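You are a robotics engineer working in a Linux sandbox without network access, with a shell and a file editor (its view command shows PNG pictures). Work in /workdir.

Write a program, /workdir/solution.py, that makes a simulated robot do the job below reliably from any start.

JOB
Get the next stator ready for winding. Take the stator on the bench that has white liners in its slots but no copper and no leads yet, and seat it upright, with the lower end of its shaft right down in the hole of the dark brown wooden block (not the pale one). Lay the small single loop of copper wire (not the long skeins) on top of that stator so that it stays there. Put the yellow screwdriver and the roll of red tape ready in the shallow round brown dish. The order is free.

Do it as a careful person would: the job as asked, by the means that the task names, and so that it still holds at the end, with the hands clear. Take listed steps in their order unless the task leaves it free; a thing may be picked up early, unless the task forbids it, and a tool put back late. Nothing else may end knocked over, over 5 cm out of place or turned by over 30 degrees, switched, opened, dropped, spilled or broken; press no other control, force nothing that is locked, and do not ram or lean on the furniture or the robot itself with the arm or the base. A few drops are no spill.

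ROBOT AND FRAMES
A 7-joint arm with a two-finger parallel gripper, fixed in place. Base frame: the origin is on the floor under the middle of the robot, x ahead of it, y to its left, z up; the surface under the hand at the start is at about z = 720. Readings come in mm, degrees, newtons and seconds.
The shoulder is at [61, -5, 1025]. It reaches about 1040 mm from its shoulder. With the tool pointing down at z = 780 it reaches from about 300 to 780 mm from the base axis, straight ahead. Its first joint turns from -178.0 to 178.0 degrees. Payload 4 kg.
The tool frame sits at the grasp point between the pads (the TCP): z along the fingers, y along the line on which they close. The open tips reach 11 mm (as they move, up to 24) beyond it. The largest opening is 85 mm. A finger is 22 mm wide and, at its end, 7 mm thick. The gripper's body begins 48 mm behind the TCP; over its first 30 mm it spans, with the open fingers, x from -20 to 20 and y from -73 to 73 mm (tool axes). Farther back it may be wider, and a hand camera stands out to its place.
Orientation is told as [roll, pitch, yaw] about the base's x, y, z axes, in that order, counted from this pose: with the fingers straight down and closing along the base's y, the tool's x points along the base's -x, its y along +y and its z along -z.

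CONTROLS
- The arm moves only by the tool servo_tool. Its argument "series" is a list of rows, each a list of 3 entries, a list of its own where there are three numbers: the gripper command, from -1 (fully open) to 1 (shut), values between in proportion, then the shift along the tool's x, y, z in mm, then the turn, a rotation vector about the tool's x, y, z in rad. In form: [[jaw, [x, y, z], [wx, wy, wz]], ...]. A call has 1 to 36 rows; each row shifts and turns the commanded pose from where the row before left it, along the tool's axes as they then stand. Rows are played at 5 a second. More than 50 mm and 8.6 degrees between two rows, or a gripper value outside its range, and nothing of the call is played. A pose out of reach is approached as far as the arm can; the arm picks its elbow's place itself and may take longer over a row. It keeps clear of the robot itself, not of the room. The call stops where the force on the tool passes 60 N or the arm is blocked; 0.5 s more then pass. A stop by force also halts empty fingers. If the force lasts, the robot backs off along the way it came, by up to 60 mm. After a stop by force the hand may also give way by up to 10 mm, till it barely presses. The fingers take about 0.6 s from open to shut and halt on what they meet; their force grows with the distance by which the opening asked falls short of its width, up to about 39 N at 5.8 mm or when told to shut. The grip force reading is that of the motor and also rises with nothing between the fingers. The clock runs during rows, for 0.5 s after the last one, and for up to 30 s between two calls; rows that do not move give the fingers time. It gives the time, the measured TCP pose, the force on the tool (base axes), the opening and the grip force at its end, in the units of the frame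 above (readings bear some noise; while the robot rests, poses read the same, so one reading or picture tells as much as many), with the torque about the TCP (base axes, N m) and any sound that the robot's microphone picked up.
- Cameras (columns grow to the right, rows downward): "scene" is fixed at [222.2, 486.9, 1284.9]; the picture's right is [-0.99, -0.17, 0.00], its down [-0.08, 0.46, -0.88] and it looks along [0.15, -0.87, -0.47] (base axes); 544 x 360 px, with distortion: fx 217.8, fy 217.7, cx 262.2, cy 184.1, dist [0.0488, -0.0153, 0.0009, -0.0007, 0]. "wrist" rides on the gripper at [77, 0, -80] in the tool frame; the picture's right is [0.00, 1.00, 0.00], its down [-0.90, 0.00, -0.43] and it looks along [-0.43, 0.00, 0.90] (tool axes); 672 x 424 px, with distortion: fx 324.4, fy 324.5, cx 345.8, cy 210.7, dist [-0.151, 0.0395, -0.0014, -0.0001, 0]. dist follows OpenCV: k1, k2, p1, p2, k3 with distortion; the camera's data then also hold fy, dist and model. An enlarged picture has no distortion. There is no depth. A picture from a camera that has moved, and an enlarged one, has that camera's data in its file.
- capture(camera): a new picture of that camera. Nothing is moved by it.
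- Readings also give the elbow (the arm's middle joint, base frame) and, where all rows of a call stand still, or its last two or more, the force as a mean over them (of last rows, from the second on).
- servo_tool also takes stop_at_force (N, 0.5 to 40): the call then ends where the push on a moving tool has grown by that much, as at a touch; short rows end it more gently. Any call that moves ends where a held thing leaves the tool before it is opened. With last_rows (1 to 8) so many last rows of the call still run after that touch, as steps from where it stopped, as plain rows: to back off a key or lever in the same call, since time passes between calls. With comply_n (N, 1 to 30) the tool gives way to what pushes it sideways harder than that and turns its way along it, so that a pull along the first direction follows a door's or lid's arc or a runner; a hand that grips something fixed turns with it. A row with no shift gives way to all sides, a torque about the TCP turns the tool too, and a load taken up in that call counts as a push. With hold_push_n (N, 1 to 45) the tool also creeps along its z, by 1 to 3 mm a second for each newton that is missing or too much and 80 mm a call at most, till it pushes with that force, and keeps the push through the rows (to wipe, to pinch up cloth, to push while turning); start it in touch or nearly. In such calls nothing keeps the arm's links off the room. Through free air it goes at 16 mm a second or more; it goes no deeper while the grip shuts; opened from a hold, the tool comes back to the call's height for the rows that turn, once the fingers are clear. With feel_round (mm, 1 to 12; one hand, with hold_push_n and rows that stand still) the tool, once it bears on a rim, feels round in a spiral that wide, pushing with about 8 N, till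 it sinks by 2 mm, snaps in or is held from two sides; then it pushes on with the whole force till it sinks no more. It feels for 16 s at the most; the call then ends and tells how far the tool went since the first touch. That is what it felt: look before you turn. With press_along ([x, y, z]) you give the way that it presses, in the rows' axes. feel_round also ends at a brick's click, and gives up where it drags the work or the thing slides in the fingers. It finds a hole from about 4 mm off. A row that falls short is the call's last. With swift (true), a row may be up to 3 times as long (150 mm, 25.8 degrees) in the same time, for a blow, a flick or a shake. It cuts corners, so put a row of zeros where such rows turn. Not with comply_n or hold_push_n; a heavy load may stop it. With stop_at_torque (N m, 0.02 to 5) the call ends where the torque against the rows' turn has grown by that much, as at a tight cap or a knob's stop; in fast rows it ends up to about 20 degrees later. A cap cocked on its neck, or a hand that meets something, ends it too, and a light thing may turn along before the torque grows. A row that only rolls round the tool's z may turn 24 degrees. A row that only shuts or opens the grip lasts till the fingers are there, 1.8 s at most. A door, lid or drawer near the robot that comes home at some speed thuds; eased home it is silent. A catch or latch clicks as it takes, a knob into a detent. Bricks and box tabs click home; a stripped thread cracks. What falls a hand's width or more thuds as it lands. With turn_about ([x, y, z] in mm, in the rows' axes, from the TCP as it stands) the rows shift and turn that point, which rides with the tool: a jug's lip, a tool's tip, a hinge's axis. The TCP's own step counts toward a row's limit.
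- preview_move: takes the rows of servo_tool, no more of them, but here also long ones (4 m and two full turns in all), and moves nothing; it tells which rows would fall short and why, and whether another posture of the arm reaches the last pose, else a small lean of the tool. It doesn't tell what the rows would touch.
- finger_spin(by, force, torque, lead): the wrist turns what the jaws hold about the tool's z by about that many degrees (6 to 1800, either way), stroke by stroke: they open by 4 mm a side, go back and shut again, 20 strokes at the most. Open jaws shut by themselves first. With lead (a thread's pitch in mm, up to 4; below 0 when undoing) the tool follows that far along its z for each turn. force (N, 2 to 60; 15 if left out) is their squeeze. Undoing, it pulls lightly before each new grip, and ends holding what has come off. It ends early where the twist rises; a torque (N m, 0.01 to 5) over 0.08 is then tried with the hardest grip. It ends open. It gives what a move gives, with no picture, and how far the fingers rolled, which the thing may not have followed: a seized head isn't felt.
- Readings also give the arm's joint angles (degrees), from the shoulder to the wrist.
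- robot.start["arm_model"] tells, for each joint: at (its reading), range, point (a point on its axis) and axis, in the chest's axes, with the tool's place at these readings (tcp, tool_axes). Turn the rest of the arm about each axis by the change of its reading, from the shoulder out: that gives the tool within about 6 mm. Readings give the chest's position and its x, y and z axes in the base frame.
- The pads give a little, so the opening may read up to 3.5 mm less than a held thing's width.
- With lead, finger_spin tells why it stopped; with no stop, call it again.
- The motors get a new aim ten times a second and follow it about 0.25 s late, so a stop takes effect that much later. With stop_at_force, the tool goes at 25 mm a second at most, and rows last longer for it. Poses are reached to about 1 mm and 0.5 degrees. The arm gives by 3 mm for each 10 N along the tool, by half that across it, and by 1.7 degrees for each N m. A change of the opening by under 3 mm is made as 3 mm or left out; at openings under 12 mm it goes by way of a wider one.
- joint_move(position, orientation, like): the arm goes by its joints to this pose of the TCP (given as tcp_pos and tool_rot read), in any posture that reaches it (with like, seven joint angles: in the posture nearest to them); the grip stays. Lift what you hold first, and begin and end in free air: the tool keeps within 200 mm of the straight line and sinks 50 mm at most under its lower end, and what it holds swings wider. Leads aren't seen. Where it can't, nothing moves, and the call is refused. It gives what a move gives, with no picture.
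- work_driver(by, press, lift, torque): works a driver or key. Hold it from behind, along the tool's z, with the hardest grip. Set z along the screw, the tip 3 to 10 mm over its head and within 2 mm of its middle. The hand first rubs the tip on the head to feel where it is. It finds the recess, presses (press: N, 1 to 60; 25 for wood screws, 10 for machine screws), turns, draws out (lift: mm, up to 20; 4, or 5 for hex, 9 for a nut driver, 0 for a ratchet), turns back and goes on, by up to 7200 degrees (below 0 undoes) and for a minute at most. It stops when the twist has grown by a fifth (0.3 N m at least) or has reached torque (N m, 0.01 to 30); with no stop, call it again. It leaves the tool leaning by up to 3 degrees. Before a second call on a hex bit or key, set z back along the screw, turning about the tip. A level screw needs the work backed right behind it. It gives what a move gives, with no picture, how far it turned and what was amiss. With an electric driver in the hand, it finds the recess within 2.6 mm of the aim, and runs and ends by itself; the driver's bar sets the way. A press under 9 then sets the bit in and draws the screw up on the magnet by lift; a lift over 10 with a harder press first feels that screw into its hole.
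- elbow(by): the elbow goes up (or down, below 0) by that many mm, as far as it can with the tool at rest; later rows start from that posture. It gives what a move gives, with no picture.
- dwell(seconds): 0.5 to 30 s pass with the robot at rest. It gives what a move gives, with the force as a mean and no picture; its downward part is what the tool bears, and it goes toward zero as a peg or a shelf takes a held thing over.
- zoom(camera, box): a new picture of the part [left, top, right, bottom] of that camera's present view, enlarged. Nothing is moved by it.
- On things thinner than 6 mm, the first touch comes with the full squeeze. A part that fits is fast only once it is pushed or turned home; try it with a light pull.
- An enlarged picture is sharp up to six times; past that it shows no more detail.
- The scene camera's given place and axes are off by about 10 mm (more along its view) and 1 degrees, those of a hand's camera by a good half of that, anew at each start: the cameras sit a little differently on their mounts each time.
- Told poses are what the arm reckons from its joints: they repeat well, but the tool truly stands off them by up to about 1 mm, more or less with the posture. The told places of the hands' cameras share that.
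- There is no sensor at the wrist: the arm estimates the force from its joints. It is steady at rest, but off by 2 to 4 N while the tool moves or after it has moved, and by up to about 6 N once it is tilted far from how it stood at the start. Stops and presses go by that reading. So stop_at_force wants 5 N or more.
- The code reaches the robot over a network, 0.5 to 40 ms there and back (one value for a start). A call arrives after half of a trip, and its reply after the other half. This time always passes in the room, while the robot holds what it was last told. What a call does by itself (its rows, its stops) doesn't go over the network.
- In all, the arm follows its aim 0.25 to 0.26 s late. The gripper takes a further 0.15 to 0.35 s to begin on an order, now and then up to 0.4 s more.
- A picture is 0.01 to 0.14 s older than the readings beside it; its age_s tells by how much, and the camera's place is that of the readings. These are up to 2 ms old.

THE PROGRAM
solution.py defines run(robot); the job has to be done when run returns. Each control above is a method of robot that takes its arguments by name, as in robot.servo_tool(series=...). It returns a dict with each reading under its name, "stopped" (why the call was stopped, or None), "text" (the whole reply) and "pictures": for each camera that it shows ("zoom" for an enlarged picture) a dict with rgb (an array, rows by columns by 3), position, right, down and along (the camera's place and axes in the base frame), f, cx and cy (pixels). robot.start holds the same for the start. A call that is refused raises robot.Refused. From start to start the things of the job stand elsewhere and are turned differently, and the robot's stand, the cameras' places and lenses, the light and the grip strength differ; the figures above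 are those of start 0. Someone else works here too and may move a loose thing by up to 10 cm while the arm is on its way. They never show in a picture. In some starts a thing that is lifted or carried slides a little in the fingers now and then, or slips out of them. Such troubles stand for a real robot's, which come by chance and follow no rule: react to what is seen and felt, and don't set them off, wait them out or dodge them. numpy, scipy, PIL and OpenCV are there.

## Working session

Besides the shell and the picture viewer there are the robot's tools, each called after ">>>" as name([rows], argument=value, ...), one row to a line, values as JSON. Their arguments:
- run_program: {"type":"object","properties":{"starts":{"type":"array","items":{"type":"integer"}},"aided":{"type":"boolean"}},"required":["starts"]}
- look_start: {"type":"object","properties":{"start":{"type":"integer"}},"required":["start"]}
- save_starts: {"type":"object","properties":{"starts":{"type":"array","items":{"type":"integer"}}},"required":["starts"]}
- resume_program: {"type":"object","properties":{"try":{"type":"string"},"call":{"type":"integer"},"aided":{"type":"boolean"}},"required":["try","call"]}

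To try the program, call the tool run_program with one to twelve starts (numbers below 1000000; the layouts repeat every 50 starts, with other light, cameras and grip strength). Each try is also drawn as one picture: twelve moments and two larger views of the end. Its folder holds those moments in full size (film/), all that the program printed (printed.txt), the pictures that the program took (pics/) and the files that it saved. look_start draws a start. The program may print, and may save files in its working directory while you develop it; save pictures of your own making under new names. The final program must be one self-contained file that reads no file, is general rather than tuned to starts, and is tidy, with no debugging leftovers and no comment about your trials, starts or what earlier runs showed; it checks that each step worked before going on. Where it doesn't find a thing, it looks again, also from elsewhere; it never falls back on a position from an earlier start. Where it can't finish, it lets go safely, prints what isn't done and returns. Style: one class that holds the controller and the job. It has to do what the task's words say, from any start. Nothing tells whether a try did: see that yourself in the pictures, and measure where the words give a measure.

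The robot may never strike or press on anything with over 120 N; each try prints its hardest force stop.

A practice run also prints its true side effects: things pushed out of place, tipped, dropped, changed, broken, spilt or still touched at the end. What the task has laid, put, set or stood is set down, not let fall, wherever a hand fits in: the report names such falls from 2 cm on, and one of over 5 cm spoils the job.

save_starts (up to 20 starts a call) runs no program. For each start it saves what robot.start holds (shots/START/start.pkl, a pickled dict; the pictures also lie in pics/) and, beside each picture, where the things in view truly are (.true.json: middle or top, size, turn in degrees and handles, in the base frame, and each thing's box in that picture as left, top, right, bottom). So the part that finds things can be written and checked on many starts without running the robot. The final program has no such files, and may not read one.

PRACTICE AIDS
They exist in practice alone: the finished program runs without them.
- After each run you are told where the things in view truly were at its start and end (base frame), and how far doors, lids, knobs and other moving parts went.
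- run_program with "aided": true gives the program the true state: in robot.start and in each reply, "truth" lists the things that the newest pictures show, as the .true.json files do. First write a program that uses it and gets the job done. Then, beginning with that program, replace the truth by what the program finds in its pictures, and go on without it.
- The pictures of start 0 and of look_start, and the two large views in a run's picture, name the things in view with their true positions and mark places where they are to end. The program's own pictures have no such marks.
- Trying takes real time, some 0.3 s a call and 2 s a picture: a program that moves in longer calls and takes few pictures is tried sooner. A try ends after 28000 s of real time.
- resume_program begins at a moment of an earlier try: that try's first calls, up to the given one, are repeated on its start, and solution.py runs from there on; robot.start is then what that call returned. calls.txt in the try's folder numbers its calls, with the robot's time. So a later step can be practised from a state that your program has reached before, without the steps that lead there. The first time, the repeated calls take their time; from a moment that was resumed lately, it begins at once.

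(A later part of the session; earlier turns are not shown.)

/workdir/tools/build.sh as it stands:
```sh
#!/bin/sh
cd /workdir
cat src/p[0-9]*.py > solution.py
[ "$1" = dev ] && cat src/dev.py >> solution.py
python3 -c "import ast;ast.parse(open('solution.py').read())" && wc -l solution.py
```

```bash
cd /workdir && sed -n 420,780p solution.py
```

```text
    def make_shapes(cls):
        """Each thing's look and size, in its own frame.

        rest: the frame's height over the bench. turns: the bearings worth telling apart.
        patches: (layer, whether it shows there, points).
        edges: (layer, a clear contrast or None for any, points on its high side and on its low one).
        enough: the agreement of its edges at which it counts as seen.
        sight: the share of its edges that has to be in sight to agree fully.
        tilt, spin: how far a fit may turn it about its x and y axes, and about its z axis.
        tries: how many poses a fit tries at first.
        slides: how far down its z axis it is looked for in the hand, where it may have slid.
        outline: its lowest, outermost points.
        bulk: the cylinders that the hand keeps clear of, as x and z of the top, and radius.
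        hollow: the radius of the free room inside it.
        """
        rings, strip, square = cls.rings, cls.strip, cls.square

        def shape(rest, patches, edges=(), **details):
            plain = dict(enough=0.33, sight=0, turns=(0,), tilt=(0, 0), spin=0, tries=400,
                         slides=(), outline=None, bulk=(), hollow=-np.inf)
            return SimpleNamespace(rest=rest, patches=patches, edges=edges, **{**plain, **details})

        def sectors(layer, points, count=4):
            return [(layer, True, part) for part in np.array_split(points, count)]

        def loop(length, width, taper):
            def line(margin):
                return cls.egg(length + margin, width + margin, 0, taper)
            return shape(
                4, sectors("wire", line(0)) + [("wire", False, line(m)) for m in (-10, 11)],
                [("wire", 0.6, line(2), line(6.5)), ("wire", 0.6, line(-2), line(-6.5))],
                enough=0.38, turns=range(0, 360, 15), tilt=(12, 12), spin=20,
                outline=line(5)[::6] - 4 * UP, bulk=[(0, 4, 38)])

        stator_edges = [("pale", 0.7, cls.liners(0, 0), cls.liners(2.2, -1)),
                        ("light", 0.8, rings([5.7], SHAFT_TOP, 24), rings([3.3], SHAFT_TOP, 24))]
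        return {
            "tape": shape(
                19, sectors("tape", rings([23, 27], 0, 24))
                + [("tape", False, rings([5, 12], 0, 12)), ("tape", False, rings([46], -8))],
                [("tape", 0.6, rings([21.5], 0, 32), rings([17.5], 0, 32)),
                 ("tape", 0.6, rings([29], 0, 16), rings([33], 0, 16))],
                enough=0.45, tilt=(20, 20), outline=rings([31], -19, 12), bulk=[(0, 0, 31)]),
            "screwdriver": shape(
                10, [("amber", True, strip(-56, -49, [-4, 0, 4], 4, 4)),
                     ("black", True, strip(-42, -22, [-5, 0, 5], 4)),
                     ("amber", True, strip(-13, 22, [-5, 0, 5], 4)),
                     ("amber", False, strip(-82, -68, [-4, 0, 4], 0, 4)),
                     ("amber", False, strip(-60, 80, [-17, 17], 0, 16))],
                [("amber", 0.6, strip(-14, 16, [-7, 7]), strip(-14, 16, [-12, 12])),
                 ("amber", 0.6, strip(40, 80, [-2, 2]), strip(40, 80, [-7, 7])),
                 ("black", 0.6, strip(-42, -22, [-8, 8]), strip(-42, -22, [-13, 13])),
                 ("amber", 0.6, strip(-50, -16, [-6, -2, 2, 6], 9, 2),
                  strip(-45, -21, [-6, -2, 2, 6], 9, 2))],
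                turns=range(0, 360, 8), tilt=(0, 20), spin=12, outline=strip(-62, 132, [0], -10, 12),
                bulk=[(x, 10, 14) for x in range(-50, 130, 20)]),
            "loop": loop(36.5, 20.5, 6.8),
            "squeezed loop": loop(40, 14.5, 2.5),
            "block": shape(
                45, [("wood", True, np.r_[square(22), square(48)]), ("ruddy", True, square(35)),
                     ("dark", True, rings([2, 5], 0, 8))],
                [("light", 0.8, rings([11.5], 0), rings([7.5], 0)),
                 ("light", 0.4, square(53), square(57))],
                enough=0.47, turns=range(0, 90, 10), spin=12, bulk=[(0, 0, 78)]),
            "dish": shape(
                40, sectors("brown", rings([75, 85, 95], -4), 2)
                + [("brown", False, rings([110, 116], -6)), ("brown", True, rings([40, 55, 65], -28))],
                [("red", 0.12, rings([98], 0, 72), rings([104], 0, 72))],
                enough=0.42, bulk=[(0, 0, 101)], hollow=84),
            "stator": shape(
                38, sectors("speckle", rings([35, 43, 50], 0)) + [("copper", False, rings([25, 35], 0))],
                stator_edges, tilt=(28, 28), spin=14, tries=3000,
                bulk=[(0, 20, 62), (0, SHAFT_TOP, 25)]),
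            "gripped stator": shape(
                38, [("black", True, rings([3], SHAFT_TOP, 8))],
                stator_edges + [("pale", None, rings([59.6], -2, 112), rings([62], -2, 112))],
                sight=0.6, spin=14, slides=(12, 24, 24, 36, 36),
                outline=np.r_[rings([61], -19, 12), [SHAFT_END * UP]]),
            "wound stator": shape(
                45, sectors("speckle", rings([20, 30, 40], -3), 3)
                + [("copper", True, rings([26, 32], 3)), ("black", True, rings([6, 14], 0)),
                   ("copper", False, rings([6, 14], 0)), ("copper", False, rings([52, 58], -5)),
                   ("speckle", False, rings([58, 64], -5)), ("black", False, rings([62, 70], -20)),
                   ("ruddy", False, rings([58, 64], -25))],
                bulk=[(0, 0, 52), (0, 85, 58)]),
            "spool": shape(
                92, sectors("blue", rings([22, 40, 56], 0)) + [("blue", False, rings([68], 0))],
                bulk=[(0, 0, 61)]),
        }

    # ------------------------------------------------------------------ finding things

    def search(self, name, views, middle, reach, rise=0.0):
        """The likeliest level poses of a thing within reach of middle, from plan views."""
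        shape, pitch, plans = self.shapes[name], 2.5, {}
        height = BENCH + shape.rest + rise
        half = int(max(np.linalg.norm(p, axis=1).max() for _, _, p in shape.patches) / pitch) + 2
        inner = np.s_[half:-half, half:-half]
        for layer, _, points in shape.patches:
            if (layer, points[0, 2]) not in plans:
                grid = self.plan(middle, reach + half * pitch, pitch, height + points[0, 2])
                samples = (self.sample(view, view.layers[layer], grid) for view in views)
                seen = sum(np.dstack([values * free, free]) for values, free in samples)
                plans[layer, points[0, 2]] = seen / np.maximum(seen[..., 1:], 1)
        scores = np.ones((len(shape.turns),) + grid[inner].shape[:2], np.float32)
        for score, angle in zip(scores, shape.turns):
            for layer, shows, points in shape.patches:
                kernel = np.zeros((2 * half + 1, 2 * half + 1), np.float32)
                cells = np.rint(points @ self.turned("z", -angle) / pitch).astype(int) + half
                np.add.at(kernel, (cells[:, 1], cells[:, 0]), 1 / len(points))
                total, free = cv2.split(cv2.filter2D(plans[layer, points[0, 2]], -1, kernel)[inner])
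                share = np.maximum(total, 0) / (free + 0.15)
                score *= share if shows else 1 - share
        best, found = scores.max(axis=0), []
        while len(found) < 3 and best.max() ** (1 / len(shape.patches)) > 0.35:
            row, column = np.unravel_index(best.argmax(), best.shape)
            place = np.r_[grid[inner][row, column, :2], height]
            found.append(SimpleNamespace(
                place=place, rot=self.turned("z", shape.turns[scores[:, row, column].argmax()]),
                patches=best.max() ** (1 / len(shape.patches))))
            best[self.apart(grid[inner], place) < 25] = 0
        return found

    def agreement(self, shape, views, places, rots, gap=9.0):
        """For many poses: how well the patches match, and the edges, read across at most gap."""
        def seen(view, layer, points):
            spots = places[:, None] + points @ rots.transpose(0, 2, 1)
            values, free = self.sample(view, view.layers[layer], spots)
            if self.held:
                before_fingers = (spots - view.pos) @ view.rot[:, 0] > 12
                free[before_fingers & (self.apart(spots, view.pos) < 50)] = 1
            return values, free

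        def tally(values, free):
            return np.array([(values * free).sum(1), free.sum(1) + 0.15 * free.shape[1] / len(views)])

        patches, edges = 1.0, 0.0
        for layer, shows, points in shape.patches:
            total, weight = sum(tally(*seen(view, layer, points)) for view in views)
            patches = patches * (total / weight if shows else 1 - total / weight)
        for layer, clear, high_side, low_side in shape.edges:
            across = low_side - high_side
            inward = across * np.maximum(0, 1 - gap / np.linalg.norm(across, axis=1))[:, None] / 2
            for view in views:
                high, high_free = seen(view, layer, high_side + inward)
                low, low_free = seen(view, layer, low_side - inward)
                contrast = (high - low) / clear if clear else np.abs(high - low)
                edges = edges + tally(np.tanh(contrast), high_free * low_free)
        least = shape.sight * sum(len(edge[2]) for edge in shape.edges)
        return patches ** (1 / len(shape.patches)), edges[0] / np.maximum(edges[1], least)

    def fit(self, name, views, guess, limits, tries, about=None, doubt=0.0):
        """Improve a pose by a random search that narrows step by step.

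        The limits are those of three shifts along and three turns about the axes of the pose
        about (its own, if there is none), and of a spin about its own z axis. Doubt is the
        cost of each millimetre, or two degrees, that the pose is changed by.
        """
        about, limits, elite = about or guess, np.array(limits, float), np.zeros((1, 7))
        for stage in range(16):
            count = tries if stage < 4 else 200
            sizes = 0.74 ** stage * self.random.choice([0.1, 0.7], size=(count, 7))
            noise = self.random.normal(size=(count, 7)) * sizes * limits
            steps = np.r_[elite, elite[self.random.integers(len(elite), size=count)] + noise]
            steps = np.clip(steps, -limits, limits)
            turns = Rotation.from_rotvec(steps[:, 3:6] @ about.rot.T, degrees=True).as_matrix()
            places = about.place + steps[:, :3] @ about.rot.T + turns @ (guess.place - about.place)
            rots = turns @ guess.rot @ self.turned("z", steps[:, 6:])
            gap = np.interp(stage, [4, 12], [6.0, 2.4])
            patches, edges = self.agreement(self.shapes[name], views, places, rots, gap)
            change = np.linalg.norm(steps * [1, 1, 1, 0.5, 0.5, 0.5, 0], axis=1)
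            order = np.argsort(doubt * change - edges - 0.3 * patches)
            elite = steps[order[:max(3, 24 - 3 * stage)]]
        places, rots = places[order[:1]], rots[order[:1]]
        (patches,), (edges,) = self.agreement(self.shapes[name], views, places, rots)
        return SimpleNamespace(place=places[0], rot=rots[0], patches=patches, edges=edges)

    def find(self, name, views, middle, reach, rise=0.0):
        """The pose of a thing that lies within reach of middle, so high over the bench, or None."""
        shape = self.shapes[name]
        free = rise > 0 or name == "stator"
        limits = np.r_[12, 12, free * np.r_[5, shape.tilt, 0], shape.spin]
        enough = shape.enough * (1.0 if len(views) == 1 else 0.76)
        guesses = self.search(name, views, middle, reach, rise)
        for _ in range(2):
            found = [self.fit(name, views, guess, limits, shape.tries) for guess in guesses]
            found = [self.fit(name, views, thing, limits / 4, 300) for thing in found]
            found = [thing for thing in found if thing.edges > enough and thing.patches > 0.42]
            if found:
                return max(found, key=lambda thing: thing.edges + thing.patches)
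        return None

    def find_bent_loop(self, view, middle):
        """A loop that has lost its shape shows as a lone patch of wire of about its size."""
        grid = self.plan(middle, 160, 1.0, BENCH + self.shapes["loop"].rest)
        wire, free = self.sample(view, view.layers["wire"], grid)
        bare = self.gaps(grid.reshape(-1, 3), but="loop").reshape(wire.shape) > -12
        mask = cv2.dilate((wire * free * bare > 0.25).astype(np.uint8),
                          cv2.getStructuringElement(cv2.MORPH_ELLIPSE, (9, 9)))
        for outline in cv2.findContours(mask, cv2.RETR_EXTERNAL, cv2.CHAIN_APPROX_NONE)[0]:
            (column, row), sides, angle = cv2.minAreaRect(outline)
            place = grid[0, 0] + [column, row, 0]
            if (78 < max(sides) < 112 and 38 < min(sides) < 78
                    and cv2.contourArea(outline) > 0.5 * np.prod(sides)
                    and self.gaps(place[None], but="loop")[0] > 10):
                rot = self.turned("z", angle + 90 * (sides[1] > sides[0]))
                return SimpleNamespace(place=place, rot=rot, edges=0, patches=0)
        return None

    # ------------------------------------------------------------------ looking for things

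    def survey(self):
        """Look over the bench, calibrate the camera and note where everything lies.

        Tells whether the pictures have enough in common to calibrate it by.
        """
        views = [self.look()]
        self.ready_hand()
        side = np.sign(self.reply["joint angles"][6])
        self.travel(*self.viewpoint(np.array([600.0, -60.0, BENCH]), 420, side * 120, 25))
        views.append(self.look())
        for x, y, distance, heading, slant in SURVEY:
            self.travel(*self.viewpoint(np.array([x, y, BENCH]), distance, heading, slant))
            views.append(self.look())
        if self.calibrate(views) < 100:
            return False
        self.note_bench_colour(views)
        for view in views:
            self.add_layers(view)
        for name in ("dish", "block", *HOMES):
            self.note(name, views, BENCH_MIDDLE, BENCH_REACH)
        for name in ("spool", "wound stator"):
            for thing in self.search(name, views, BENCH_MIDDLE, BENCH_REACH):
                if thing.patches > 0.5 and self.gaps(np.array([[*thing.place[:2], BENCH]]))[0] > 20:
                    self.things[name] = thing
                    break
        return True

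    def note(self, name, views, middle, reach):
        """Look for a thing in these views, on the bench or where it belongs, and remember it.

        What has fallen may lie perched on that place, and it takes several views to tell how high.
        """
        may_perch = name in PERCHES and name in self.fallen
        if may_perch:
            views = self.fallen[name] = self.fallen[name][-2:] + views
        found = [self.find(name, views, middle, reach)]
        home, rise = HOMES.get(name, (None, 0))
        if home in self.things and self.apart(self.things[home].place, middle) < reach + 60:
            found.append(self.find(name, views, self.things[home].place, 70, rise))
            if may_perch:
                found.append(self.find(name, views, self.things[home].place, 130, PERCHES[name]))
        if name == "loop" and name in self.left and len(views) == 1:
            found.append(self.find_bent_loop(views[0], self.left[name].place))
        found = [thing for thing in found if thing]
        if found:
            self.things[name] = max(found, key=lambda thing: thing.edges + thing.patches)
        return bool(found)

    def overlook(self, target, distance, whim=0.0):
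        """Take a picture of a place from wherever is handiest; with whim, from a new side each time."""
        poses = [(abs(slant - 10) * 0.4 + whim * self.random.random(),
                  self.viewpoint(target, distance, heading, slant))
                 for heading in range(0, 360, 20) for slant in (25, 10, -5, -20)]
        self.travel(*min(poses, key=lambda p: p[0] + self.awkwardness(*p[1]))[1])
        return self.look()

    def locate(self, name):
        """Find a thing afresh, with an empty hand: where it last was, then all over the bench."""
        self.ready_hand()
        if name in self.things:
            last = self.things[name].place
            for distance, whim in ((270, 0), (400, 80), (270, 80)):
                if self.note(name, [self.overlook(last, distance, whim)], last, distance * 0.55):
                    return self.things[name]
        views = [self.overlook(np.array([x, y, BENCH]), distance, 80) for x, y, distance, _, _ in SURVEY]
        for some in [views] + [[view] for view in views]:
            if self.note(name, some, BENCH_MIDDLE, BENCH_REACH):
                last = self.things[name].place
                if self.note(name, [self.overlook(last, 270, 80)], last, 130):
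                    return self.things[name]
        self.things.pop(name, None)
        raise RuntimeError(f"the {name} is not to be found")

    def hover(self, name, plan):
        """Go to where plan(thing) says and look, till the thing is seen to stay put.

        The plan gives the pose to look from, and the pose to go on to, which is returned.
        Where the thing doesn't show from there, it will do that it is seen unmoved from elsewhere.
        """
        unmoved = False
        for _ in range(5):
            last = self.things[name]
            self.travel(*plan(last)[0])
            self.check_hold(self.look())
            known = self.note(name, [self.view], last.place, 130) or unmoved
            if not known:
                (self.find_while_carrying if self.held else self.locate)(name)
            unmoved = self.apart(self.things[name].place, last.place) < 12
            if known and unmoved:
                return plan(self.things[name])[1]
        raise RuntimeError(f"the {name} was not seen to lie still")

    def find_while_carrying(self, name):
        """Look for a thing from higher up and to either side, without tilting what is held."""
        last, pos = self.things[name].place, self.pos
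        for side in (0, 90, -90):
            self.travel(pos + 80 * UP + side * self.rot[:, 1], self.rot)
            if self.note(name, [self.look()], last, 150):
                return
        raise RuntimeError(f"the {name} is not to be seen")

    # ------------------------------------------------------------------ holding things

    def take(self, name, shape=None):
        """Note that the hand now holds this thing, how, and where it came from."""
        thing = self.things.pop(name)
        self.fallen.pop(name, None)
        self.held = SimpleNamespace(
            name=name, shape=shape or name, place=self.rot.T @ (thing.place - self.pos),
            rot=self.rot.T @ thing.rot, width=self.opening, source=(self.pos, self.rot), gone=False)
        self.held.place[1] = 0

    def in_hand(self):
        """Where the held thing is, in the base frame."""
        return SimpleNamespace(place=self.pos + self.rot @ self.held.place,
                               rot=self.rot @ self.held.rot)

    def tool_for(self, place, rot):
        """The tool's pose that brings the held thing to this pose."""
        tool = rot @ self.held.rot.T
        return place - tool @ self.held.place, tool

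    def still_held(self):
        return not self.held.gone and self.opening > self.held.width - 6

    def check_hold(self, view=None):
        """Make sure that a held thing is still in the hand; with a view, see how it now sits."""
        if self.held and not self.still_held():
            raise RuntimeError(f"the {self.held.name} has slipped out of the fingers")
        if self.held and view:
            held, shape, was = self.held, self.shapes[self.held.shape], self.in_hand()
            tool = SimpleNamespace(place=self.pos + 8 * self.rot[:, 2], rot=self.rot)
            limits, found = [16, 1.5, 16, 2, 35, 2, shape.spin], []
            for slide in (0, 0, 0, *shape.slides):
                guess = SimpleNamespace(place=was.place - slide * was.rot[:, 2], rot=was.rot)
                found.append(self.fit(held.shape, [view], guess, limits, 2500, tool, doubt=0.006))
            seen = max(found, key=lambda thing: thing.edges)
            if seen.edges < 0.2:
                raise RuntimeError(f"the {held.name} is not seen where it was held")
            held.place, held.rot = self.rot.T @ (seen.place - self.pos), self.rot.T @ seen.rot

    def let_go(self, wider):
        """Open the fingers a little, and note where the thing is left."""
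        self.grip(self.held.width + wider)
        thing = self.things[self.held.name] = self.left[self.held.name] = self.in_hand()
        self.held = None
        return thing

    def release(self, wider, back):
        """Let go and draw the fingers back from the thing, which stays where it is."""
```

```bash
cd /workdir && sed -n 780,1100p solution.py
```

```text
        """Let go and draw the fingers back from the thing, which stays where it is."""
        self.let_go(wider)
        self.go(self.pos + back, step=15)

    def recover(self):
        """After trouble: put back what is still held, and get the hand clear."""
        if self.held:
            self.read(self.robot.dwell(seconds=1))
            if self.still_held():
                pos, rot = self.held.source
                sunk = max(0, BENCH - self.hand_points(pos, rot)[:, 2].min())
                try:
                    self.travel(pos + (35 + sunk) * UP, rot, step=25)
                except RuntimeError:
                    pos, rot = np.r_[self.pos[:2], pos[2]], self.rot
                self.move(pos, rot, step=4, touch=6)
            else:
                self.fallen[self.held.name] = []
            rest = self.shapes[self.held.name].rest
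            self.let_go(20).place[2] = BENCH + rest
        elif self.opening < 70:
            self.grip(self.opening + 15)
        self.move(self.pos - 50 * self.rot[:, 2] + 20 * UP, step=15)

    def hover_to_pinch(self, name, headings, along, height, width, upright=2):
        """Hover over a flat thing and give the pose for a grip from above.

        The fingertips come to stand along the thing's x axis and so high over the bench.
        upright is the cost of each degree that the tool leans.
        """
        def poses(thing, heading, lean):
            rot = self.pointing(self.bearing(thing.rot[:, 0]) + heading, lean)
            tips = thing.place + along * thing.rot[:, 0]
            tips[2] += height - self.shapes[name].rest + 11 * abs(rot[2, 0])
            pos = tips - self.tip_reach(width) * rot[:, 2]
            return (pos - 65 * rot[:, 2], rot), (pos, rot)

        def plan(thing):
            options = [(abs(lean) * upright, poses(thing, heading, lean))
                       for heading in headings for lean in range(-28, 29, 4)]
            return min(options, key=lambda o: o[0] + self.awkwardness(*o[1][1], but=name))[1]

        self.ready_hand()
        return self.hover(name, plan)

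    def reach_in(self, name, pos, rot):
        """Bring the fingers gently to a pose at a thing. A single stop may be a false alarm."""
        for _ in range(2):
            if not self.move(pos, rot, step=5, touch=9) or np.linalg.norm(self.pos - pos) < 4:
                return
        raise RuntimeError(f"the fingers met something at the {name}")

    def close_in(self, name, pose, opening, width, shape=None):
        """Bring the fingers round a rigid thing and grip it."""
        self.grip(opening)
        self.go(pose[0] - 40 * pose[1][:, 2], pose[1], step=15)
        self.reach_in(name, *pose)
        self.grip(0)
        if abs(self.opening - width) > 6:
            raise RuntimeError(f"the fingers missed the {name}")
        self.take(name, shape)

    def lower(self, pos, rot, clear, past):
        """Lower the held thing from clear above a pose till it touches, or is past the pose.

        Gives how far above the pose it has stopped.
        """
        self.go(pos + clear * UP, rot, step=10)
        self.check_hold()
        self.move(pos - past * UP, rot, step=3, touch=6)
        if self.pos[2] > pos[2] + 5:
            self.check_hold()
        return self.pos[2] - pos[2]

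    # ------------------------------------------------------------------ the job's steps

    def lay_in_dish(self, offsets, pitch, wider):
        """Lift the held thing and set it down in the dish, where there is the most room.

        It lies at one of the offsets from the middle, along and across its x axis, which
        is tilted up by pitch.
        """
        name = self.held.name
        height = BENCH + self.shapes[name].rest + HOMES[name][1]

        def plan(dish):
            poses = [self.tool_for(np.r_[dish.place[:2], height] + self.turned("z", bearing) @ [*offset, 0],
                                   self.turned("z", bearing) @ self.turned("y", -pitch))
                     for bearing in range(0, 360, 15) for offset in offsets]
            pos, rot = min(poses, key=lambda pose: self.awkwardness(*pose, but="dish"))
            return (pos + 56 * UP, rot), (pos, rot)

        self.go(self.pos + 30 * UP, step=10)
        for _ in range(3):
            if self.lower(*self.hover("dish", plan), clear=25, past=2) < 12:
                return self.release(wider, 60 * UP)
        raise RuntimeError(f"the {name} doesn't go down into the dish")

    def put_tape_in_dish(self):
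        pos, rot = self.hover_to_pinch("tape", range(0, 360, 15), along=0, height=6, width=61)
        self.things["tape"].rot = self.turned("z", self.bearing(rot[:, 0]))
        self.close_in("tape", (pos, rot), opening=85, width=61)
        self.lay_in_dish([(48, 0), (-48, 0)], pitch=0, wider=10)

    def put_screwdriver_in_dish(self):
        pose = self.hover_to_pinch("screwdriver", (0, 180), along=0, height=4, width=19)
        self.close_in("screwdriver", pose, opening=44, width=19)
        self.lay_in_dish([(-12, 18), (-12, -18)], pitch=8, wider=14)

    def plan_stator_grip(self, stator):
        """Take the shaft from the side and above, which keeps the heavy load near the shoulder.

        The hand needs room on the way out, too, where it could catch another stator's leads.
        """
        def cost(rot):
            points = self.hand_points(pos, rot)
            way_out = np.concatenate([points - back * self.level(self.bearing(pos)) for back in (0, 25, 50)])
            stretch = self.stretch(pos, rot)
            return (0.2 * stretch + 4 * max(0, stretch - 680, 400 - stretch)
                    + 6 * max(0, 8 - self.gaps(way_out, "stator").min()))

        axis = stator.rot[:, 2]
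        pos, lean = stator.place + 47 * axis, self.swing(UP, axis).as_matrix()
        rot = min((lean @ self.pointing(heading, 60) for heading in range(0, 360, 3)), key=cost)
        return (pos - 60 * rot[:, 2] + 35 * UP, rot), (pos, rot)

    def draw_stator_out(self):
        """Far out the arm can't bear the whole stator, so it rises as it is drawn in.

        The disc is steered between its neighbours; it may pass between the spool's flanges.
        """
        def room(points):
            return np.minimum(self.gaps(points, but="spool"), self.gaps(points) + 20).min()

        start = self.pos[2]
        for count in range(16):
            disc = self.in_hand().place
            if np.hypot(*disc[:2]) < 780 and self.gaps(disc[None], but="block")[0] > 85:
                break
            ways = {turn: self.level(self.bearing(-disc) + turn) for turn in range(-75, 76, 3)}
            turn = max(ways, key=lambda t: min(room(disc + np.outer([20, 40, 60], ways[t])), 90) - abs(t) / 8)
            if self.move(self.pos + 20 * ways[turn] + (2 if count else 5) * UP, step=7):
                raise RuntimeError("the stator doesn't come along")
            self.check_hold()
        self.held.source = np.r_[self.pos[:2], start], self.rot
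        self.go(np.r_[self.pos[:2], start + 35], step=10)
        self.check_hold(self.look())
        if -self.held.place @ self.held.rot[:, 2] > SHAFT_TOP - 8:
            raise RuntimeError("the stator has slid to the end of its shaft")

    def plan_seating(self, block):
        """The pose with the shaft down in the hole, and one beside it from which the hole shows."""
        place = block.place - (HOLE_DEPTH + SHAFT_END) * UP
        rot = self.in_hand().rot
        upright = self.swing(rot[:, 2], UP).as_matrix() @ rot
        options = []
        for turn in range(0, 360, 10):
            pos, tool = self.tool_for(place, self.turned("z", turn) @ upright)
            facing = self.turned("z", self.bearing(tool[:, 2]))
            for side in (-125, 125):
                aside = pos + facing @ [-80, side, HOLE_DEPTH + 26]
                cost = (self.awkwardness(pos, tool, "block") + self.awkwardness(aside, tool, "block")
                        + max(0, 360 - self.stretch(pos, tool)) + 0.3 * self.apart(aside, BENCH_MIDDLE))
                options.append((cost, (aside, tool), (pos, tool)))
        return min(options, key=lambda option: option[0])[1:]

    def seat_stator(self):
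        if "block" not in self.things:
            self.locate("block")
        self.locate("stator")
        self.grip(50)
        pose = self.hover("stator", self.plan_stator_grip)
        self.close_in("stator", pose, opening=38, width=15, shape="gripped stator")
        self.draw_stator_out()
        for _ in range(4):
            pos, rot = self.hover("block", self.plan_seating)
            self.go(pos + (HOLE_DEPTH + 20) * UP, rot, step=25)
            self.check_hold(self.look())
            rot = self.in_hand().rot
            pose = self.tool_for(self.things["block"].place - (HOLE_DEPTH + SHAFT_END) * UP,
                                 self.swing(rot[:, 2], UP).as_matrix() @ rot)
            if abs(self.lower(*pose, clear=HOLE_DEPTH + 6, past=9)) < 5:
                return self.release(30, 40 * UP - 50 * self.rot[:, 2])
            self.go(pose[0] + (HOLE_DEPTH + 26) * UP, step=10)
        raise RuntimeError("the shaft doesn't go into the hole")

    def squeeze_loop(self):
        """Close on the thin loop in short stages, with the fingertips sliding on the bench."""
        widest = 77 if "loop" in self.left else 70
        pos, rot = self.hover_to_pinch("loop", (0, 180), along=-4, height=1, width=widest, upright=17)
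        self.grip(widest)
        self.reach_in("loop", pos - 10 * rot[:, 2], rot)
        for _ in range(3):
            self.move(pos - 6 * UP, step=2, touch=5)
            if self.pos[2] < pos[2] + 2:
                break
        rows, last = [], self.opening
        for opening in range(widest - 7, 34, -7):
            self.jaw = 1 - opening / 42.5
            rise = self.tip_reach(opening) - self.tip_reach(last)
            rows += [[self.jaw, [0, 0, 0], [0, 0, 0]], [self.jaw, [0, 0, -0.7 * rise], [0, 0, 0]]]
            last = opening
        self.read(self.robot.servo_tool(series=rows))
        self.take("loop", "squeezed loop")
        self.go(self.pos + 20 * UP, step=5)
        self.go(self.pos + 50 * UP, step=15)
        self.check_hold(self.look())
        if self.in_hand().rot[2, 2] < np.cos(np.radians(14)):
            raise RuntimeError("the loop hangs askew in the fingers")

    def lay_loop(self):
        """Squeeze the loop from outside, so that it stays level, and lower it over the shaft."""
        def plan(stator):
            place = stator.place + (BEARING_TOP + 5) * UP
            rot = self.in_hand().rot
            poses = [self.tool_for(place, self.turned("z", turn) @ rot) for turn in range(0, 360, 15)]
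            pos, tool = min(poses, key=lambda pose: self.awkwardness(*pose, but="stator"))
            pos[2] = max(pos[2], stator.place[2] + BEARING_TOP + 1 - self.tip_reach(self.opening) * tool[2, 2])
            return (pos + (SHAFT_TOP + 15) * UP - 38 * tool[:, 0], tool), (pos, tool)

        if not self.in_place("stator"):
            raise RuntimeError("the loop has to wait for the stator")
        self.squeeze_loop()
        pos, rot = self.hover("stator", plan)
        self.go(pos + SHAFT_TOP * UP, rot, step=15)
        short = self.lower(pos, rot, clear=SHAFT_TOP - BEARING_TOP + 5, past=0)
        below = self.fit("stator", [self.look()], self.things["stator"], [5, 5, 3, 2, 2, 0, 5], 600)
        if short > 8 or below.edges < 0.25:
            self.go(self.pos + 70 * UP, step=10)
            raise RuntimeError("the loop doesn't go down over the shaft")
        self.release(28, 75 * UP)

    # ------------------------------------------------------------------ the whole job

    def in_place(self, name):
        """Whether a thing, as last seen, is where it belongs."""
        thing, home = self.things.get(name), self.things.get(HOMES[name][0])
        if thing is None or home is None:
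            return False
        if name == "stator":
            end = thing.place + SHAFT_END * thing.rot[:, 2]
            return (thing.rot[2, 2] > np.cos(np.radians(6)) and self.apart(end, home.place) < 130
                    and abs(end[2] - home.place[2] + HOLE_DEPTH) < 8)
        if name == "loop":
            return self.apart(thing.place, home.place) < 35 and thing.place[2] > home.place[2] - 5
        return self.apart(thing.place, home.place) < 75

    def loop_lies_on(self, stator):
        """Whether the last picture shows copper all round the stator's shaft."""
        points = stator.place + self.rings(np.arange(19, 52, 1.5), 5, 60)
        copper, free = self.sample(self.view, self.view.layers["copper"], points.reshape(6, -1, 3))
        return np.sum((copper * free).mean(axis=1) > 0.035) >= 4

    def note_tape_in(self, dish):
        """Look for the tape in the dish. A roll that leans on the wall is left as it is."""
        if self.note("tape", [self.view], dish.place, 100):
            if self.things["tape"].rot[2, 2] > np.cos(np.radians(20)):
                return True
        grid = self.plan(dish.place, 96, 2.0, dish.place[2])
        red, free = self.sample(self.view, self.view.layers["tape"], grid)
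        points = grid[(red * free > 0.5) & (self.apart(grid, dish.place) < 96)]
        if len(points) < 300:
            return False
        self.things["tape"] = SimpleNamespace(place=points.mean(axis=0), rot=np.eye(3))
        self.fallen.pop("tape", None)
        return True

    def confirm(self, name):
        """Look whether a thing is where it belongs; where it isn't, find it."""
        if name == "stator":
            self.locate(name)
        else:
            home = self.locate(HOMES[name][0])
            if name == "loop" and self.loop_lies_on(home):
                self.things[name] = SimpleNamespace(place=home.place, rot=home.rot)
            elif not (self.note_tape_in(home) if name == "tape"
                      else self.note(name, [self.view], home.place, 100)):
                self.locate(name)
        return self.in_place(name)

    def persist(self, what, attempt):
        """Repeat attempt(count) till it tells that it has worked, getting clear after any trouble."""
        for count in range(5):
            try:
                if attempt(count):
                    return True
            except (RuntimeError, self.robot.Refused) as trouble:
                print(f"With the {what}: {trouble}.")
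                self.recover()
        return False

    def see_to(self, name, step, look_first):
        """Carry out a step till it is seen to have worked.

        What has only fallen into the dish is taken up again and set down where it should lie.
        """
        def attempt(count):
            there = self.confirm(name) if look_first or count else self.in_place(name)
            if there and not (name in self.fallen and HOMES[name][0] == "dish"):
                return True
            step()
            return self.confirm(name)

        return self.persist(name, attempt)

    def work(self):
        """Do the four steps, then look at each result once more and mend what has changed."""
        steps = {"tape": self.put_tape_in_dish, "screwdriver": self.put_screwdriver_in_dish,
                 "stator": self.seat_stator, "loop": self.lay_loop}
        undone = list(steps)
        if self.persist("survey", lambda _: self.survey()):
            for name, step in steps.items():
                unseen = name not in self.things or HOMES[name][0] not in self.things
                self.see_to(name, step, look_first=unseen)
            undone = [name for name, step in steps.items() if not self.see_to(name, step, look_first=True)]
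        print("Not done: " + ", ".join(undone) + "." if undone else "The job is done.")


def run(robot):
    WindingPrep(robot).work()
```

```bash
cd /workdir && tools/build.sh dev && tail -5 solution.py && awk 'length>112' solution.py | wc -l && df -h /workdir | tail -1 && free -m
```

```text
1159 solution.py
def run(robot):
    j=Dev(Spy(robot))
    try: j.work()
    except Exception: traceback.print_exc(file=sys.stdout)
    finally: pickle.dump((j.mount_error,j.saved),open('views.pkl','wb'))
11
/dev/vda        252G  7.6G   74G  10% /
               total        used        free      shared  buff/cache   available
Mem:            3984         339        3275          13         604        3645
Swap:              0           0           0
```

>>> run_program(starts=[123,124,125,126,127,128])

```text
start 123: the program ran to its end; ended at 266 s after 140 calls; force stops 0; side effects: none; picture: runs/037_start123/film.png
truly, at the start (base frame, mm): taped screwdriver middle [706.0, -168.0, 729.0], turned 21.0 degrees; ceiling fan cover middle [340.0, -153.0, 740.0], turned -12.0 degrees; insulating tape middle [436.0, -350.0, 729.0], turned -177.0 degrees; lined stator middle [909.0, 33.0, 776.0], turned -81.0 degrees; dark varnishing stand bore top [430.0, 80.0, 744.0], turned -90.0 degrees; small copper coil middle [714.0, -34.0, 723.0]; dark varnishing stand middle [430.0, 80.0, 742.0], turned -90.0 degrees
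truly, at the end (base frame, mm): taped screwdriver middle [371.0, -153.0, 751.0], turned 30.0 degrees; ceiling fan cover middle [340.0, -153.0, 740.0], turned -12.0 degrees; insulating tape middle [353.0, -108.0, 736.0], turned -177.0 degrees; lined stator middle [430.0, 79.0, 802.0], turned 38.0 degrees; small copper coil middle [435.0, 79.0, 796.0]; stator bearing middle [430.0, 79.0, 799.0], turned to 0.0 degrees (shut 0.0, open 360.0); dark varnishing stand middle [430.0, 80.0, 742.0], turned -90.0 degrees; tool drawer middle [410.0, -101.0, 586.0], slid to 0.0 (shut 0.0, open 320.0); woven sack middle [757.0, -93.0, 721.0], its own corners [[539.0, 196.0, 721.0], [558.0, -380.0, 722.0], [982.0, -398.0, 721.0], [995.0, 215.0, 721.0]], 100% lying open; stator lead middle [827.0, -63.0, 825.0]; stator lead middle [831.0, -36.0, 810.0]; flowered oilcloth middle [761.0, -107.0, 720.0], its own corners [[550.0, 185.0, 720.0], [566.0, -407.0, 720.0], [978.0, -413.0, 720.0], [985.0, 193.0, 720.0]], 100% lying open; stator lead middle [837.0, -31.0, 808.0]
truly, parts that move: pliers handle turns from 0 (shut) to 32 (open) degrees: -0 at the start, -0 to -0 on the way, 0 at the end; stator bearing turns from 0 (shut) to 360 (open) degrees: 0 at the start, 0 to 0 on the way, 0 at the end; tape drawer slides from 0 (shut) to 320 (open) mm: 0 at the start, 0 to 0 on the way, 0 at the end; tool drawer slides from 0 (shut) to 320 (open) mm: 0 at the start, 0 to 0 on the way, 0 at the end
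With the screwdriver: stopped in row 4: the held thing left the tool; the commanded pose is now the measured one.
The job is done.

start 124: the program ran to its end; ended at 236 s after 122 calls; force stops 0; side effects: none; picture: runs/037_start124/film.png
truly, at the start (base frame, mm): taped screwdriver middle [706.0, -168.0, 729.0], turned 21.0 degrees; ceiling fan cover middle [320.0, -171.0, 740.0], turned 98.0 degrees; insulating tape middle [391.0, -380.0, 729.0], turned 50.0 degrees; lined stator middle [909.0, 34.0, 776.0], turned -81.0 degrees; dark varnishing stand bore top [430.0, 80.0, 744.0], turned -90.0 degrees; small copper coil middle [714.0, -33.0, 723.0]; dark varnishing stand middle [430.0, 80.0, 742.0], turned -90.0 degrees
truly, at the end (base frame, mm): taped screwdriver middle [350.0, -170.0, 751.0], turned 33.0 degrees; ceiling fan cover middle [320.0, -171.0, 740.0], turned 99.0 degrees; insulating tape middle [332.0, -127.0, 736.0], turned 49.0 degrees; lined stator middle [431.0, 80.0, 802.0], turned 38.0 degrees; small copper coil middle [434.0, 81.0, 794.0]; stator bearing middle [431.0, 80.0, 799.0], turned to 0.0 degrees (shut 0.0, open 360.0); dark varnishing stand middle [430.0, 80.0, 742.0], turned -90.0 degrees; tool drawer middle [410.0, -101.0, 586.0], slid to 0.0 (shut 0.0, open 320.0); woven sack middle [757.0, -93.0, 721.0], its own corners [[540.0, 195.0, 721.0], [558.0, -380.0, 722.0], [982.0, -397.0, 721.0], [995.0, 213.0, 721.0]], 100% lying open; stator lead middle [831.0, -35.0, 810.0]; flowered oilcloth middle [761.0, -107.0, 720.0], its own corners [[550.0, 185.0, 720.0], [566.0, -407.0, 720.0], [978.0, -412.0, 720.0], [985.0, 192.0, 720.0]], 100% lying open; stator lead middle [837.0, -31.0, 808.0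]
truly, parts that move: pliers handle turns from 0 (shut) to 32 (open) degrees: -0 at the start, -0 to -0 on the way, 0 at the end; stator bearing turns from 0 (shut) to 360 (open) degrees: 0 at the start, 0 to 0 on the way, 0 at the end; tape drawer slides from 0 (shut) to 320 (open) mm: 0 at the start, 0 to 0 on the way, 0 at the end; tool drawer slides from 0 (shut) to 320 (open) mm: 0 at the start, 0 to 0 on the way, 0 at the end
The job is done.

start 125: the program ran to its end; ended at 233 s after 119 calls; force stops 0; side effects: none; picture: runs/037_start125/film.png
truly, at the start (base frame, mm): taped screwdriver middle [706.0, -168.0, 729.0], turned 21.0 degrees; ceiling fan cover middle [380.0, -222.0, 740.0], turned -80.0 degrees; insulating tape middle [368.0, -405.0, 729.0], turned 171.0 degrees; lined stator middle [909.0, 34.0, 776.0], turned -81.0 degrees; dark varnishing stand bore top [430.0, 80.0, 744.0], turned -90.0 degrees; small copper coil middle [714.0, -33.0, 723.0]; pliers handle middle [756.0, -221.0, 730.0], turned to -0.0 degrees (shut 0.0, open 32.0); pliers middle [775.0, -236.0, 730.0], turned 38.0 degrees
truly, at the end (base frame, mm): taped screwdriver middle [406.0, -231.0, 751.0], turned -41.0 degrees; ceiling fan cover middle [380.0, -222.0, 740.0], turned -80.0 degrees; insulating tape middle [368.0, -267.0, 737.0], turned 171.0 degrees; lined stator middle [430.0, 81.0, 802.0], turned 39.0 degrees; small copper coil middle [432.0, 82.0, 794.0]; stator bearing middle [430.0, 81.0, 799.0], turned to -0.0 degrees (shut 0.0, open 360.0); dark varnishing stand middle [430.0, 80.0, 742.0], turned -90.0 degrees; woven sack middle [757.0, -93.0, 721.0], its own corners [[539.0, 196.0, 721.0], [558.0, -380.0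, 722.0], [982.0, -396.0, 721.0], [995.0, 213.0, 721.0]], 100% lying open; stator lead middle [831.0, -35.0, 810.0]; stator lead middle [837.0, -31.0, 808.0]
truly, parts that move: pliers handle turns from 0 (shut) to 32 (open) degrees: -0 at the start, -0 to -0 on the way, 0 at the end; stator bearing turns from 0 (shut) to 360 (open) degrees: 0 at the start, 0 to 0 on the way, -0 at the end; tape drawer slides from 0 (shut) to 320 (open) mm: 0 at the start, 0 to 0 on the way, 0 at the end
The job is done.

start 126: the program ran to its end; ended at 236 s after 119 calls; force stops 0; side effects: none; picture: runs/037_start126/film.png
truly, at the start (base frame, mm): taped screwdriver middle [706.0, -118.0, 729.0], turned 21.0 degrees; ceiling fan cover middle [350.0, -139.0, 740.0], turned 10.0 degrees; insulating tape middle [499.0, -503.0, 729.0], turned 90.0 degrees; lined stator middle [909.0, 83.0, 776.0], turned -81.0 degrees; dark varnishing stand bore top [430.0, 130.0, 744.0], turned -90.0 degrees; small copper coil middle [714.0, 16.0, 723.0]; pliers handle middle [756.0, -171.0, 730.0], turned to -0.0 degrees (shut 0.0, open 32.0); pliers middle [775.0, -186.0, 730.0], turned 38.0 degrees; flowered oilcloth middle [761.0, -57.0, 720.0], its own corners [[549.0, 236.0, 720.0], [566.0, -357.0, 720.0], [978.0, -363.0, 720.0], [985.0, 244.0, 720.0]], 100% lying open; woven sack middle [757.0, -43.0, 721.0], its own corners [[537.0, 246.0, 721.0], [558.0, -331.0, 722.0], [982.0, -348.0, 721.0], [995.0, 266.0, 721.0]], 100% lying open
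truly, at the end (base frame, mm): taped screwdriver middle [321.0, -135.0, 751.0], turned -151.0 degrees; ceiling fan cover middle [350.0, -139.0, 740.0], turned 10.0 degrees; insulating tape middle [341.0, -180.0, 733.0], turned 90.0 degrees; lined stator middle [430.0, 130.0, 802.0], turned 41.0 degrees; dark varnishing stand bore top [430.0, 130.0, 744.0], turned -90.0 degrees; small copper coil middle [433.0, 135.0, 791.0]; stator bearing middle [430.0, 130.0, 799.0], turned to 0.1 degrees (shut 0.0, open 360.0); dark varnishing stand middle [430.0, 130.0, 742.0], turned -90.0 degrees; tool drawer middle [410.0, -51.0, 586.0], slid to 0.0 (shut 0.0, open 320.0); woven sack middle [757.0, -43.0, 721.0], its own corners [[538.0, 246.0, 721.0], [558.0, -330.0, 722.0], [982.0, -348.0, 721.0], [995.0, 266.0, 721.0]], 100% lying open; flowered oilcloth middle [761.0, -57.0, 720.0], its own corners [[549.0, 236.0, 720.0], [566.0, -357.0, 720.0], [978.0, -363.0, 720.0], [985.0, 244.0, 720.0]], 100% lying open
truly, parts that move: pliers handle turns from 0 (shut) to 32 (open) degrees: -0 at the start, -0 to -0 on the way, 0 at the end; stator bearing turns from 0 (shut) to 360 (open) degrees: 0 at the start, 0 to 0.1 on the way, 0.1 at the end; tape drawer slides from 0 (shut) to 320 (open) mm: 0 at the start, 0 to 0 on the way, 0 at the end; tool drawer slides from 0 (shut) to 320 (open) mm: 0 at the start, 0 to 0 on the way, 0 at the end
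The job is done.

start 127: the program ran to its end; ended at 303 s after 154 calls; force stops 0; side effects: none; picture: runs/037_start127/film.png
truly, at the start (base frame, mm): taped screwdriver middle [706.0, -168.0, 729.0], turned 21.0 degrees; ceiling fan cover middle [334.0, -149.0, 740.0], turned 30.0 degrees; insulating tape middle [318.0, -407.0, 729.0], turned -142.0 degrees; lined stator middle [909.0, 33.0, 776.0], turned -81.0 degrees; dark varnishing stand bore top [430.0, 80.0, 744.0], turned -90.0 degrees; small copper coil middle [714.0, -34.0, 723.0]; dark varnishing stand middle [430.0, 80.0, 742.0], turned -90.0 degrees
truly, at the end (base frame, mm): taped screwdriver middle [307.0, -140.0, 751.0], turned 121.0 degrees; ceiling fan cover middle [334.0, -149.0, 740.0], turned 30.0 degrees; insulating tape middle [346.0, -105.0, 736.0], turned -144.0 degrees; lined stator middle [431.0, 81.0, 802.0], turned -3.0 degrees; small copper coil middle [431.0, 82.0, 794.0]; stator bearing middle [431.0, 81.0, 799.0], turned to 0.6 degrees (shut 0.0, open 360.0); dark varnishing stand middle [430.0, 80.0, 742.0], turned -90.0 degrees; tool drawer middle [410.0, -101.0, 586.0], slid to 0.0 (shut 0.0, open 320.0); woven sack middle [757.0, -93.0, 721.0], its own corners [[538.0, 196.0, 721.0], [558.0, -380.0, 722.0], [982.0, -397.0, 721.0], [995.0, 215.0, 721.0]], 100% lying open; stator lead middle [827.0, -63.0, 825.0]; flowered oilcloth middle [761.0, -107.0, 720.0], its own corners [[550.0, 185.0, 720.0], [566.0, -407.0, 720.0], [978.0, -413.0, 720.0], [985.0, 193.0, 720.0]], 100% lying open
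truly, parts that move: pliers handle turns from 0 (shut) to 32 (open) degrees: -0 at the start, -0 to -0 on the way, 0 at the end; stator bearing turns from 0 (shut) to 360 (open) degrees: 0 at the start, 0 to 0.6 on the way, 0.6 at the end; tool drawer slides from 0 (shut) to 320 (open) mm: 0 at the start, 0 to 0 on the way, 0 at the end
With the stator: the stator has slid to the end of its shaft.
The job is done.

start 128: the program ran to its end; ended at 254 s after 124 calls; force stops 0; side effects: none; picture: runs/037_start128/film.png
truly, at the start (base frame, mm): taped screwdriver middle [706.0, -168.0, 729.0], turned 21.0 degrees; ceiling fan cover middle [354.0, -134.0, 740.0], turned 3.0 degrees; insulating tape middle [477.0, -591.0, 729.0], turned -65.0 degrees; lined stator middle [909.0, 33.0, 776.0], turned -81.0 degrees; dark varnishing stand bore top [430.0, 80.0, 744.0], turned -90.0 degrees; small copper coil middle [714.0, -34.0, 723.0]; dark varnishing stand middle [430.0, 80.0, 742.0], turned -90.0 degrees; stator lead middle [827.0, -63.0, 825.0]
truly, at the end (base frame, mm): taped screwdriver middle [382.0, -134.0, 751.0], turned 25.0 degrees; ceiling fan cover middle [354.0, -134.0, 740.0], turned 3.0 degrees; insulating tape middle [353.0, -88.0, 736.0], turned -70.0 degrees; lined stator middle [430.0, 79.0, 802.0], turned 38.0 degrees; dark varnishing stand bore top [430.0, 80.0, 744.0], turned -90.0 degrees; small copper coil middle [434.0, 79.0, 794.0]; stator bearing middle [430.0, 79.0, 799.0], turned to -0.1 degrees (shut 0.0, open 360.0); dark varnishing stand middle [430.0, 80.0, 742.0], turned -90.0 degrees; tool drawer middle [410.0, -101.0, 586.0], slid to 0.0 (shut 0.0, open 320.0); woven sack middle [757.0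, -93.0, 721.0], its own corners [[540.0, 195.0, 721.0], [558.0, -380.0, 722.0], [982.0, -397.0, 721.0], [995.0, 214.0, 721.0]], 100% lying open
truly, parts that move: pliers handle turns from 0 (shut) to 32 (open) degrees: -0 at the start, -0 to -0 on the way, 0 at the end; stator bearing turns from 0 (shut) to 360 (open) degrees: 0 at the start, -0.1 to 0 on the way, -0.1 at the end; tape drawer slides from 0 (shut) to 320 (open) mm: 0 at the start, 0 to 0 on the way, 0 at the end; parts drawer slides from 0 (shut) to 320 (open) mm: 0 at the start, 0 to 0 on the way, 0 at the end; tool drawer slides from 0 (shut) to 320 (open) mm: 0 at the start, 0 to 0 on the way, 0 at the end
The job is done.
```

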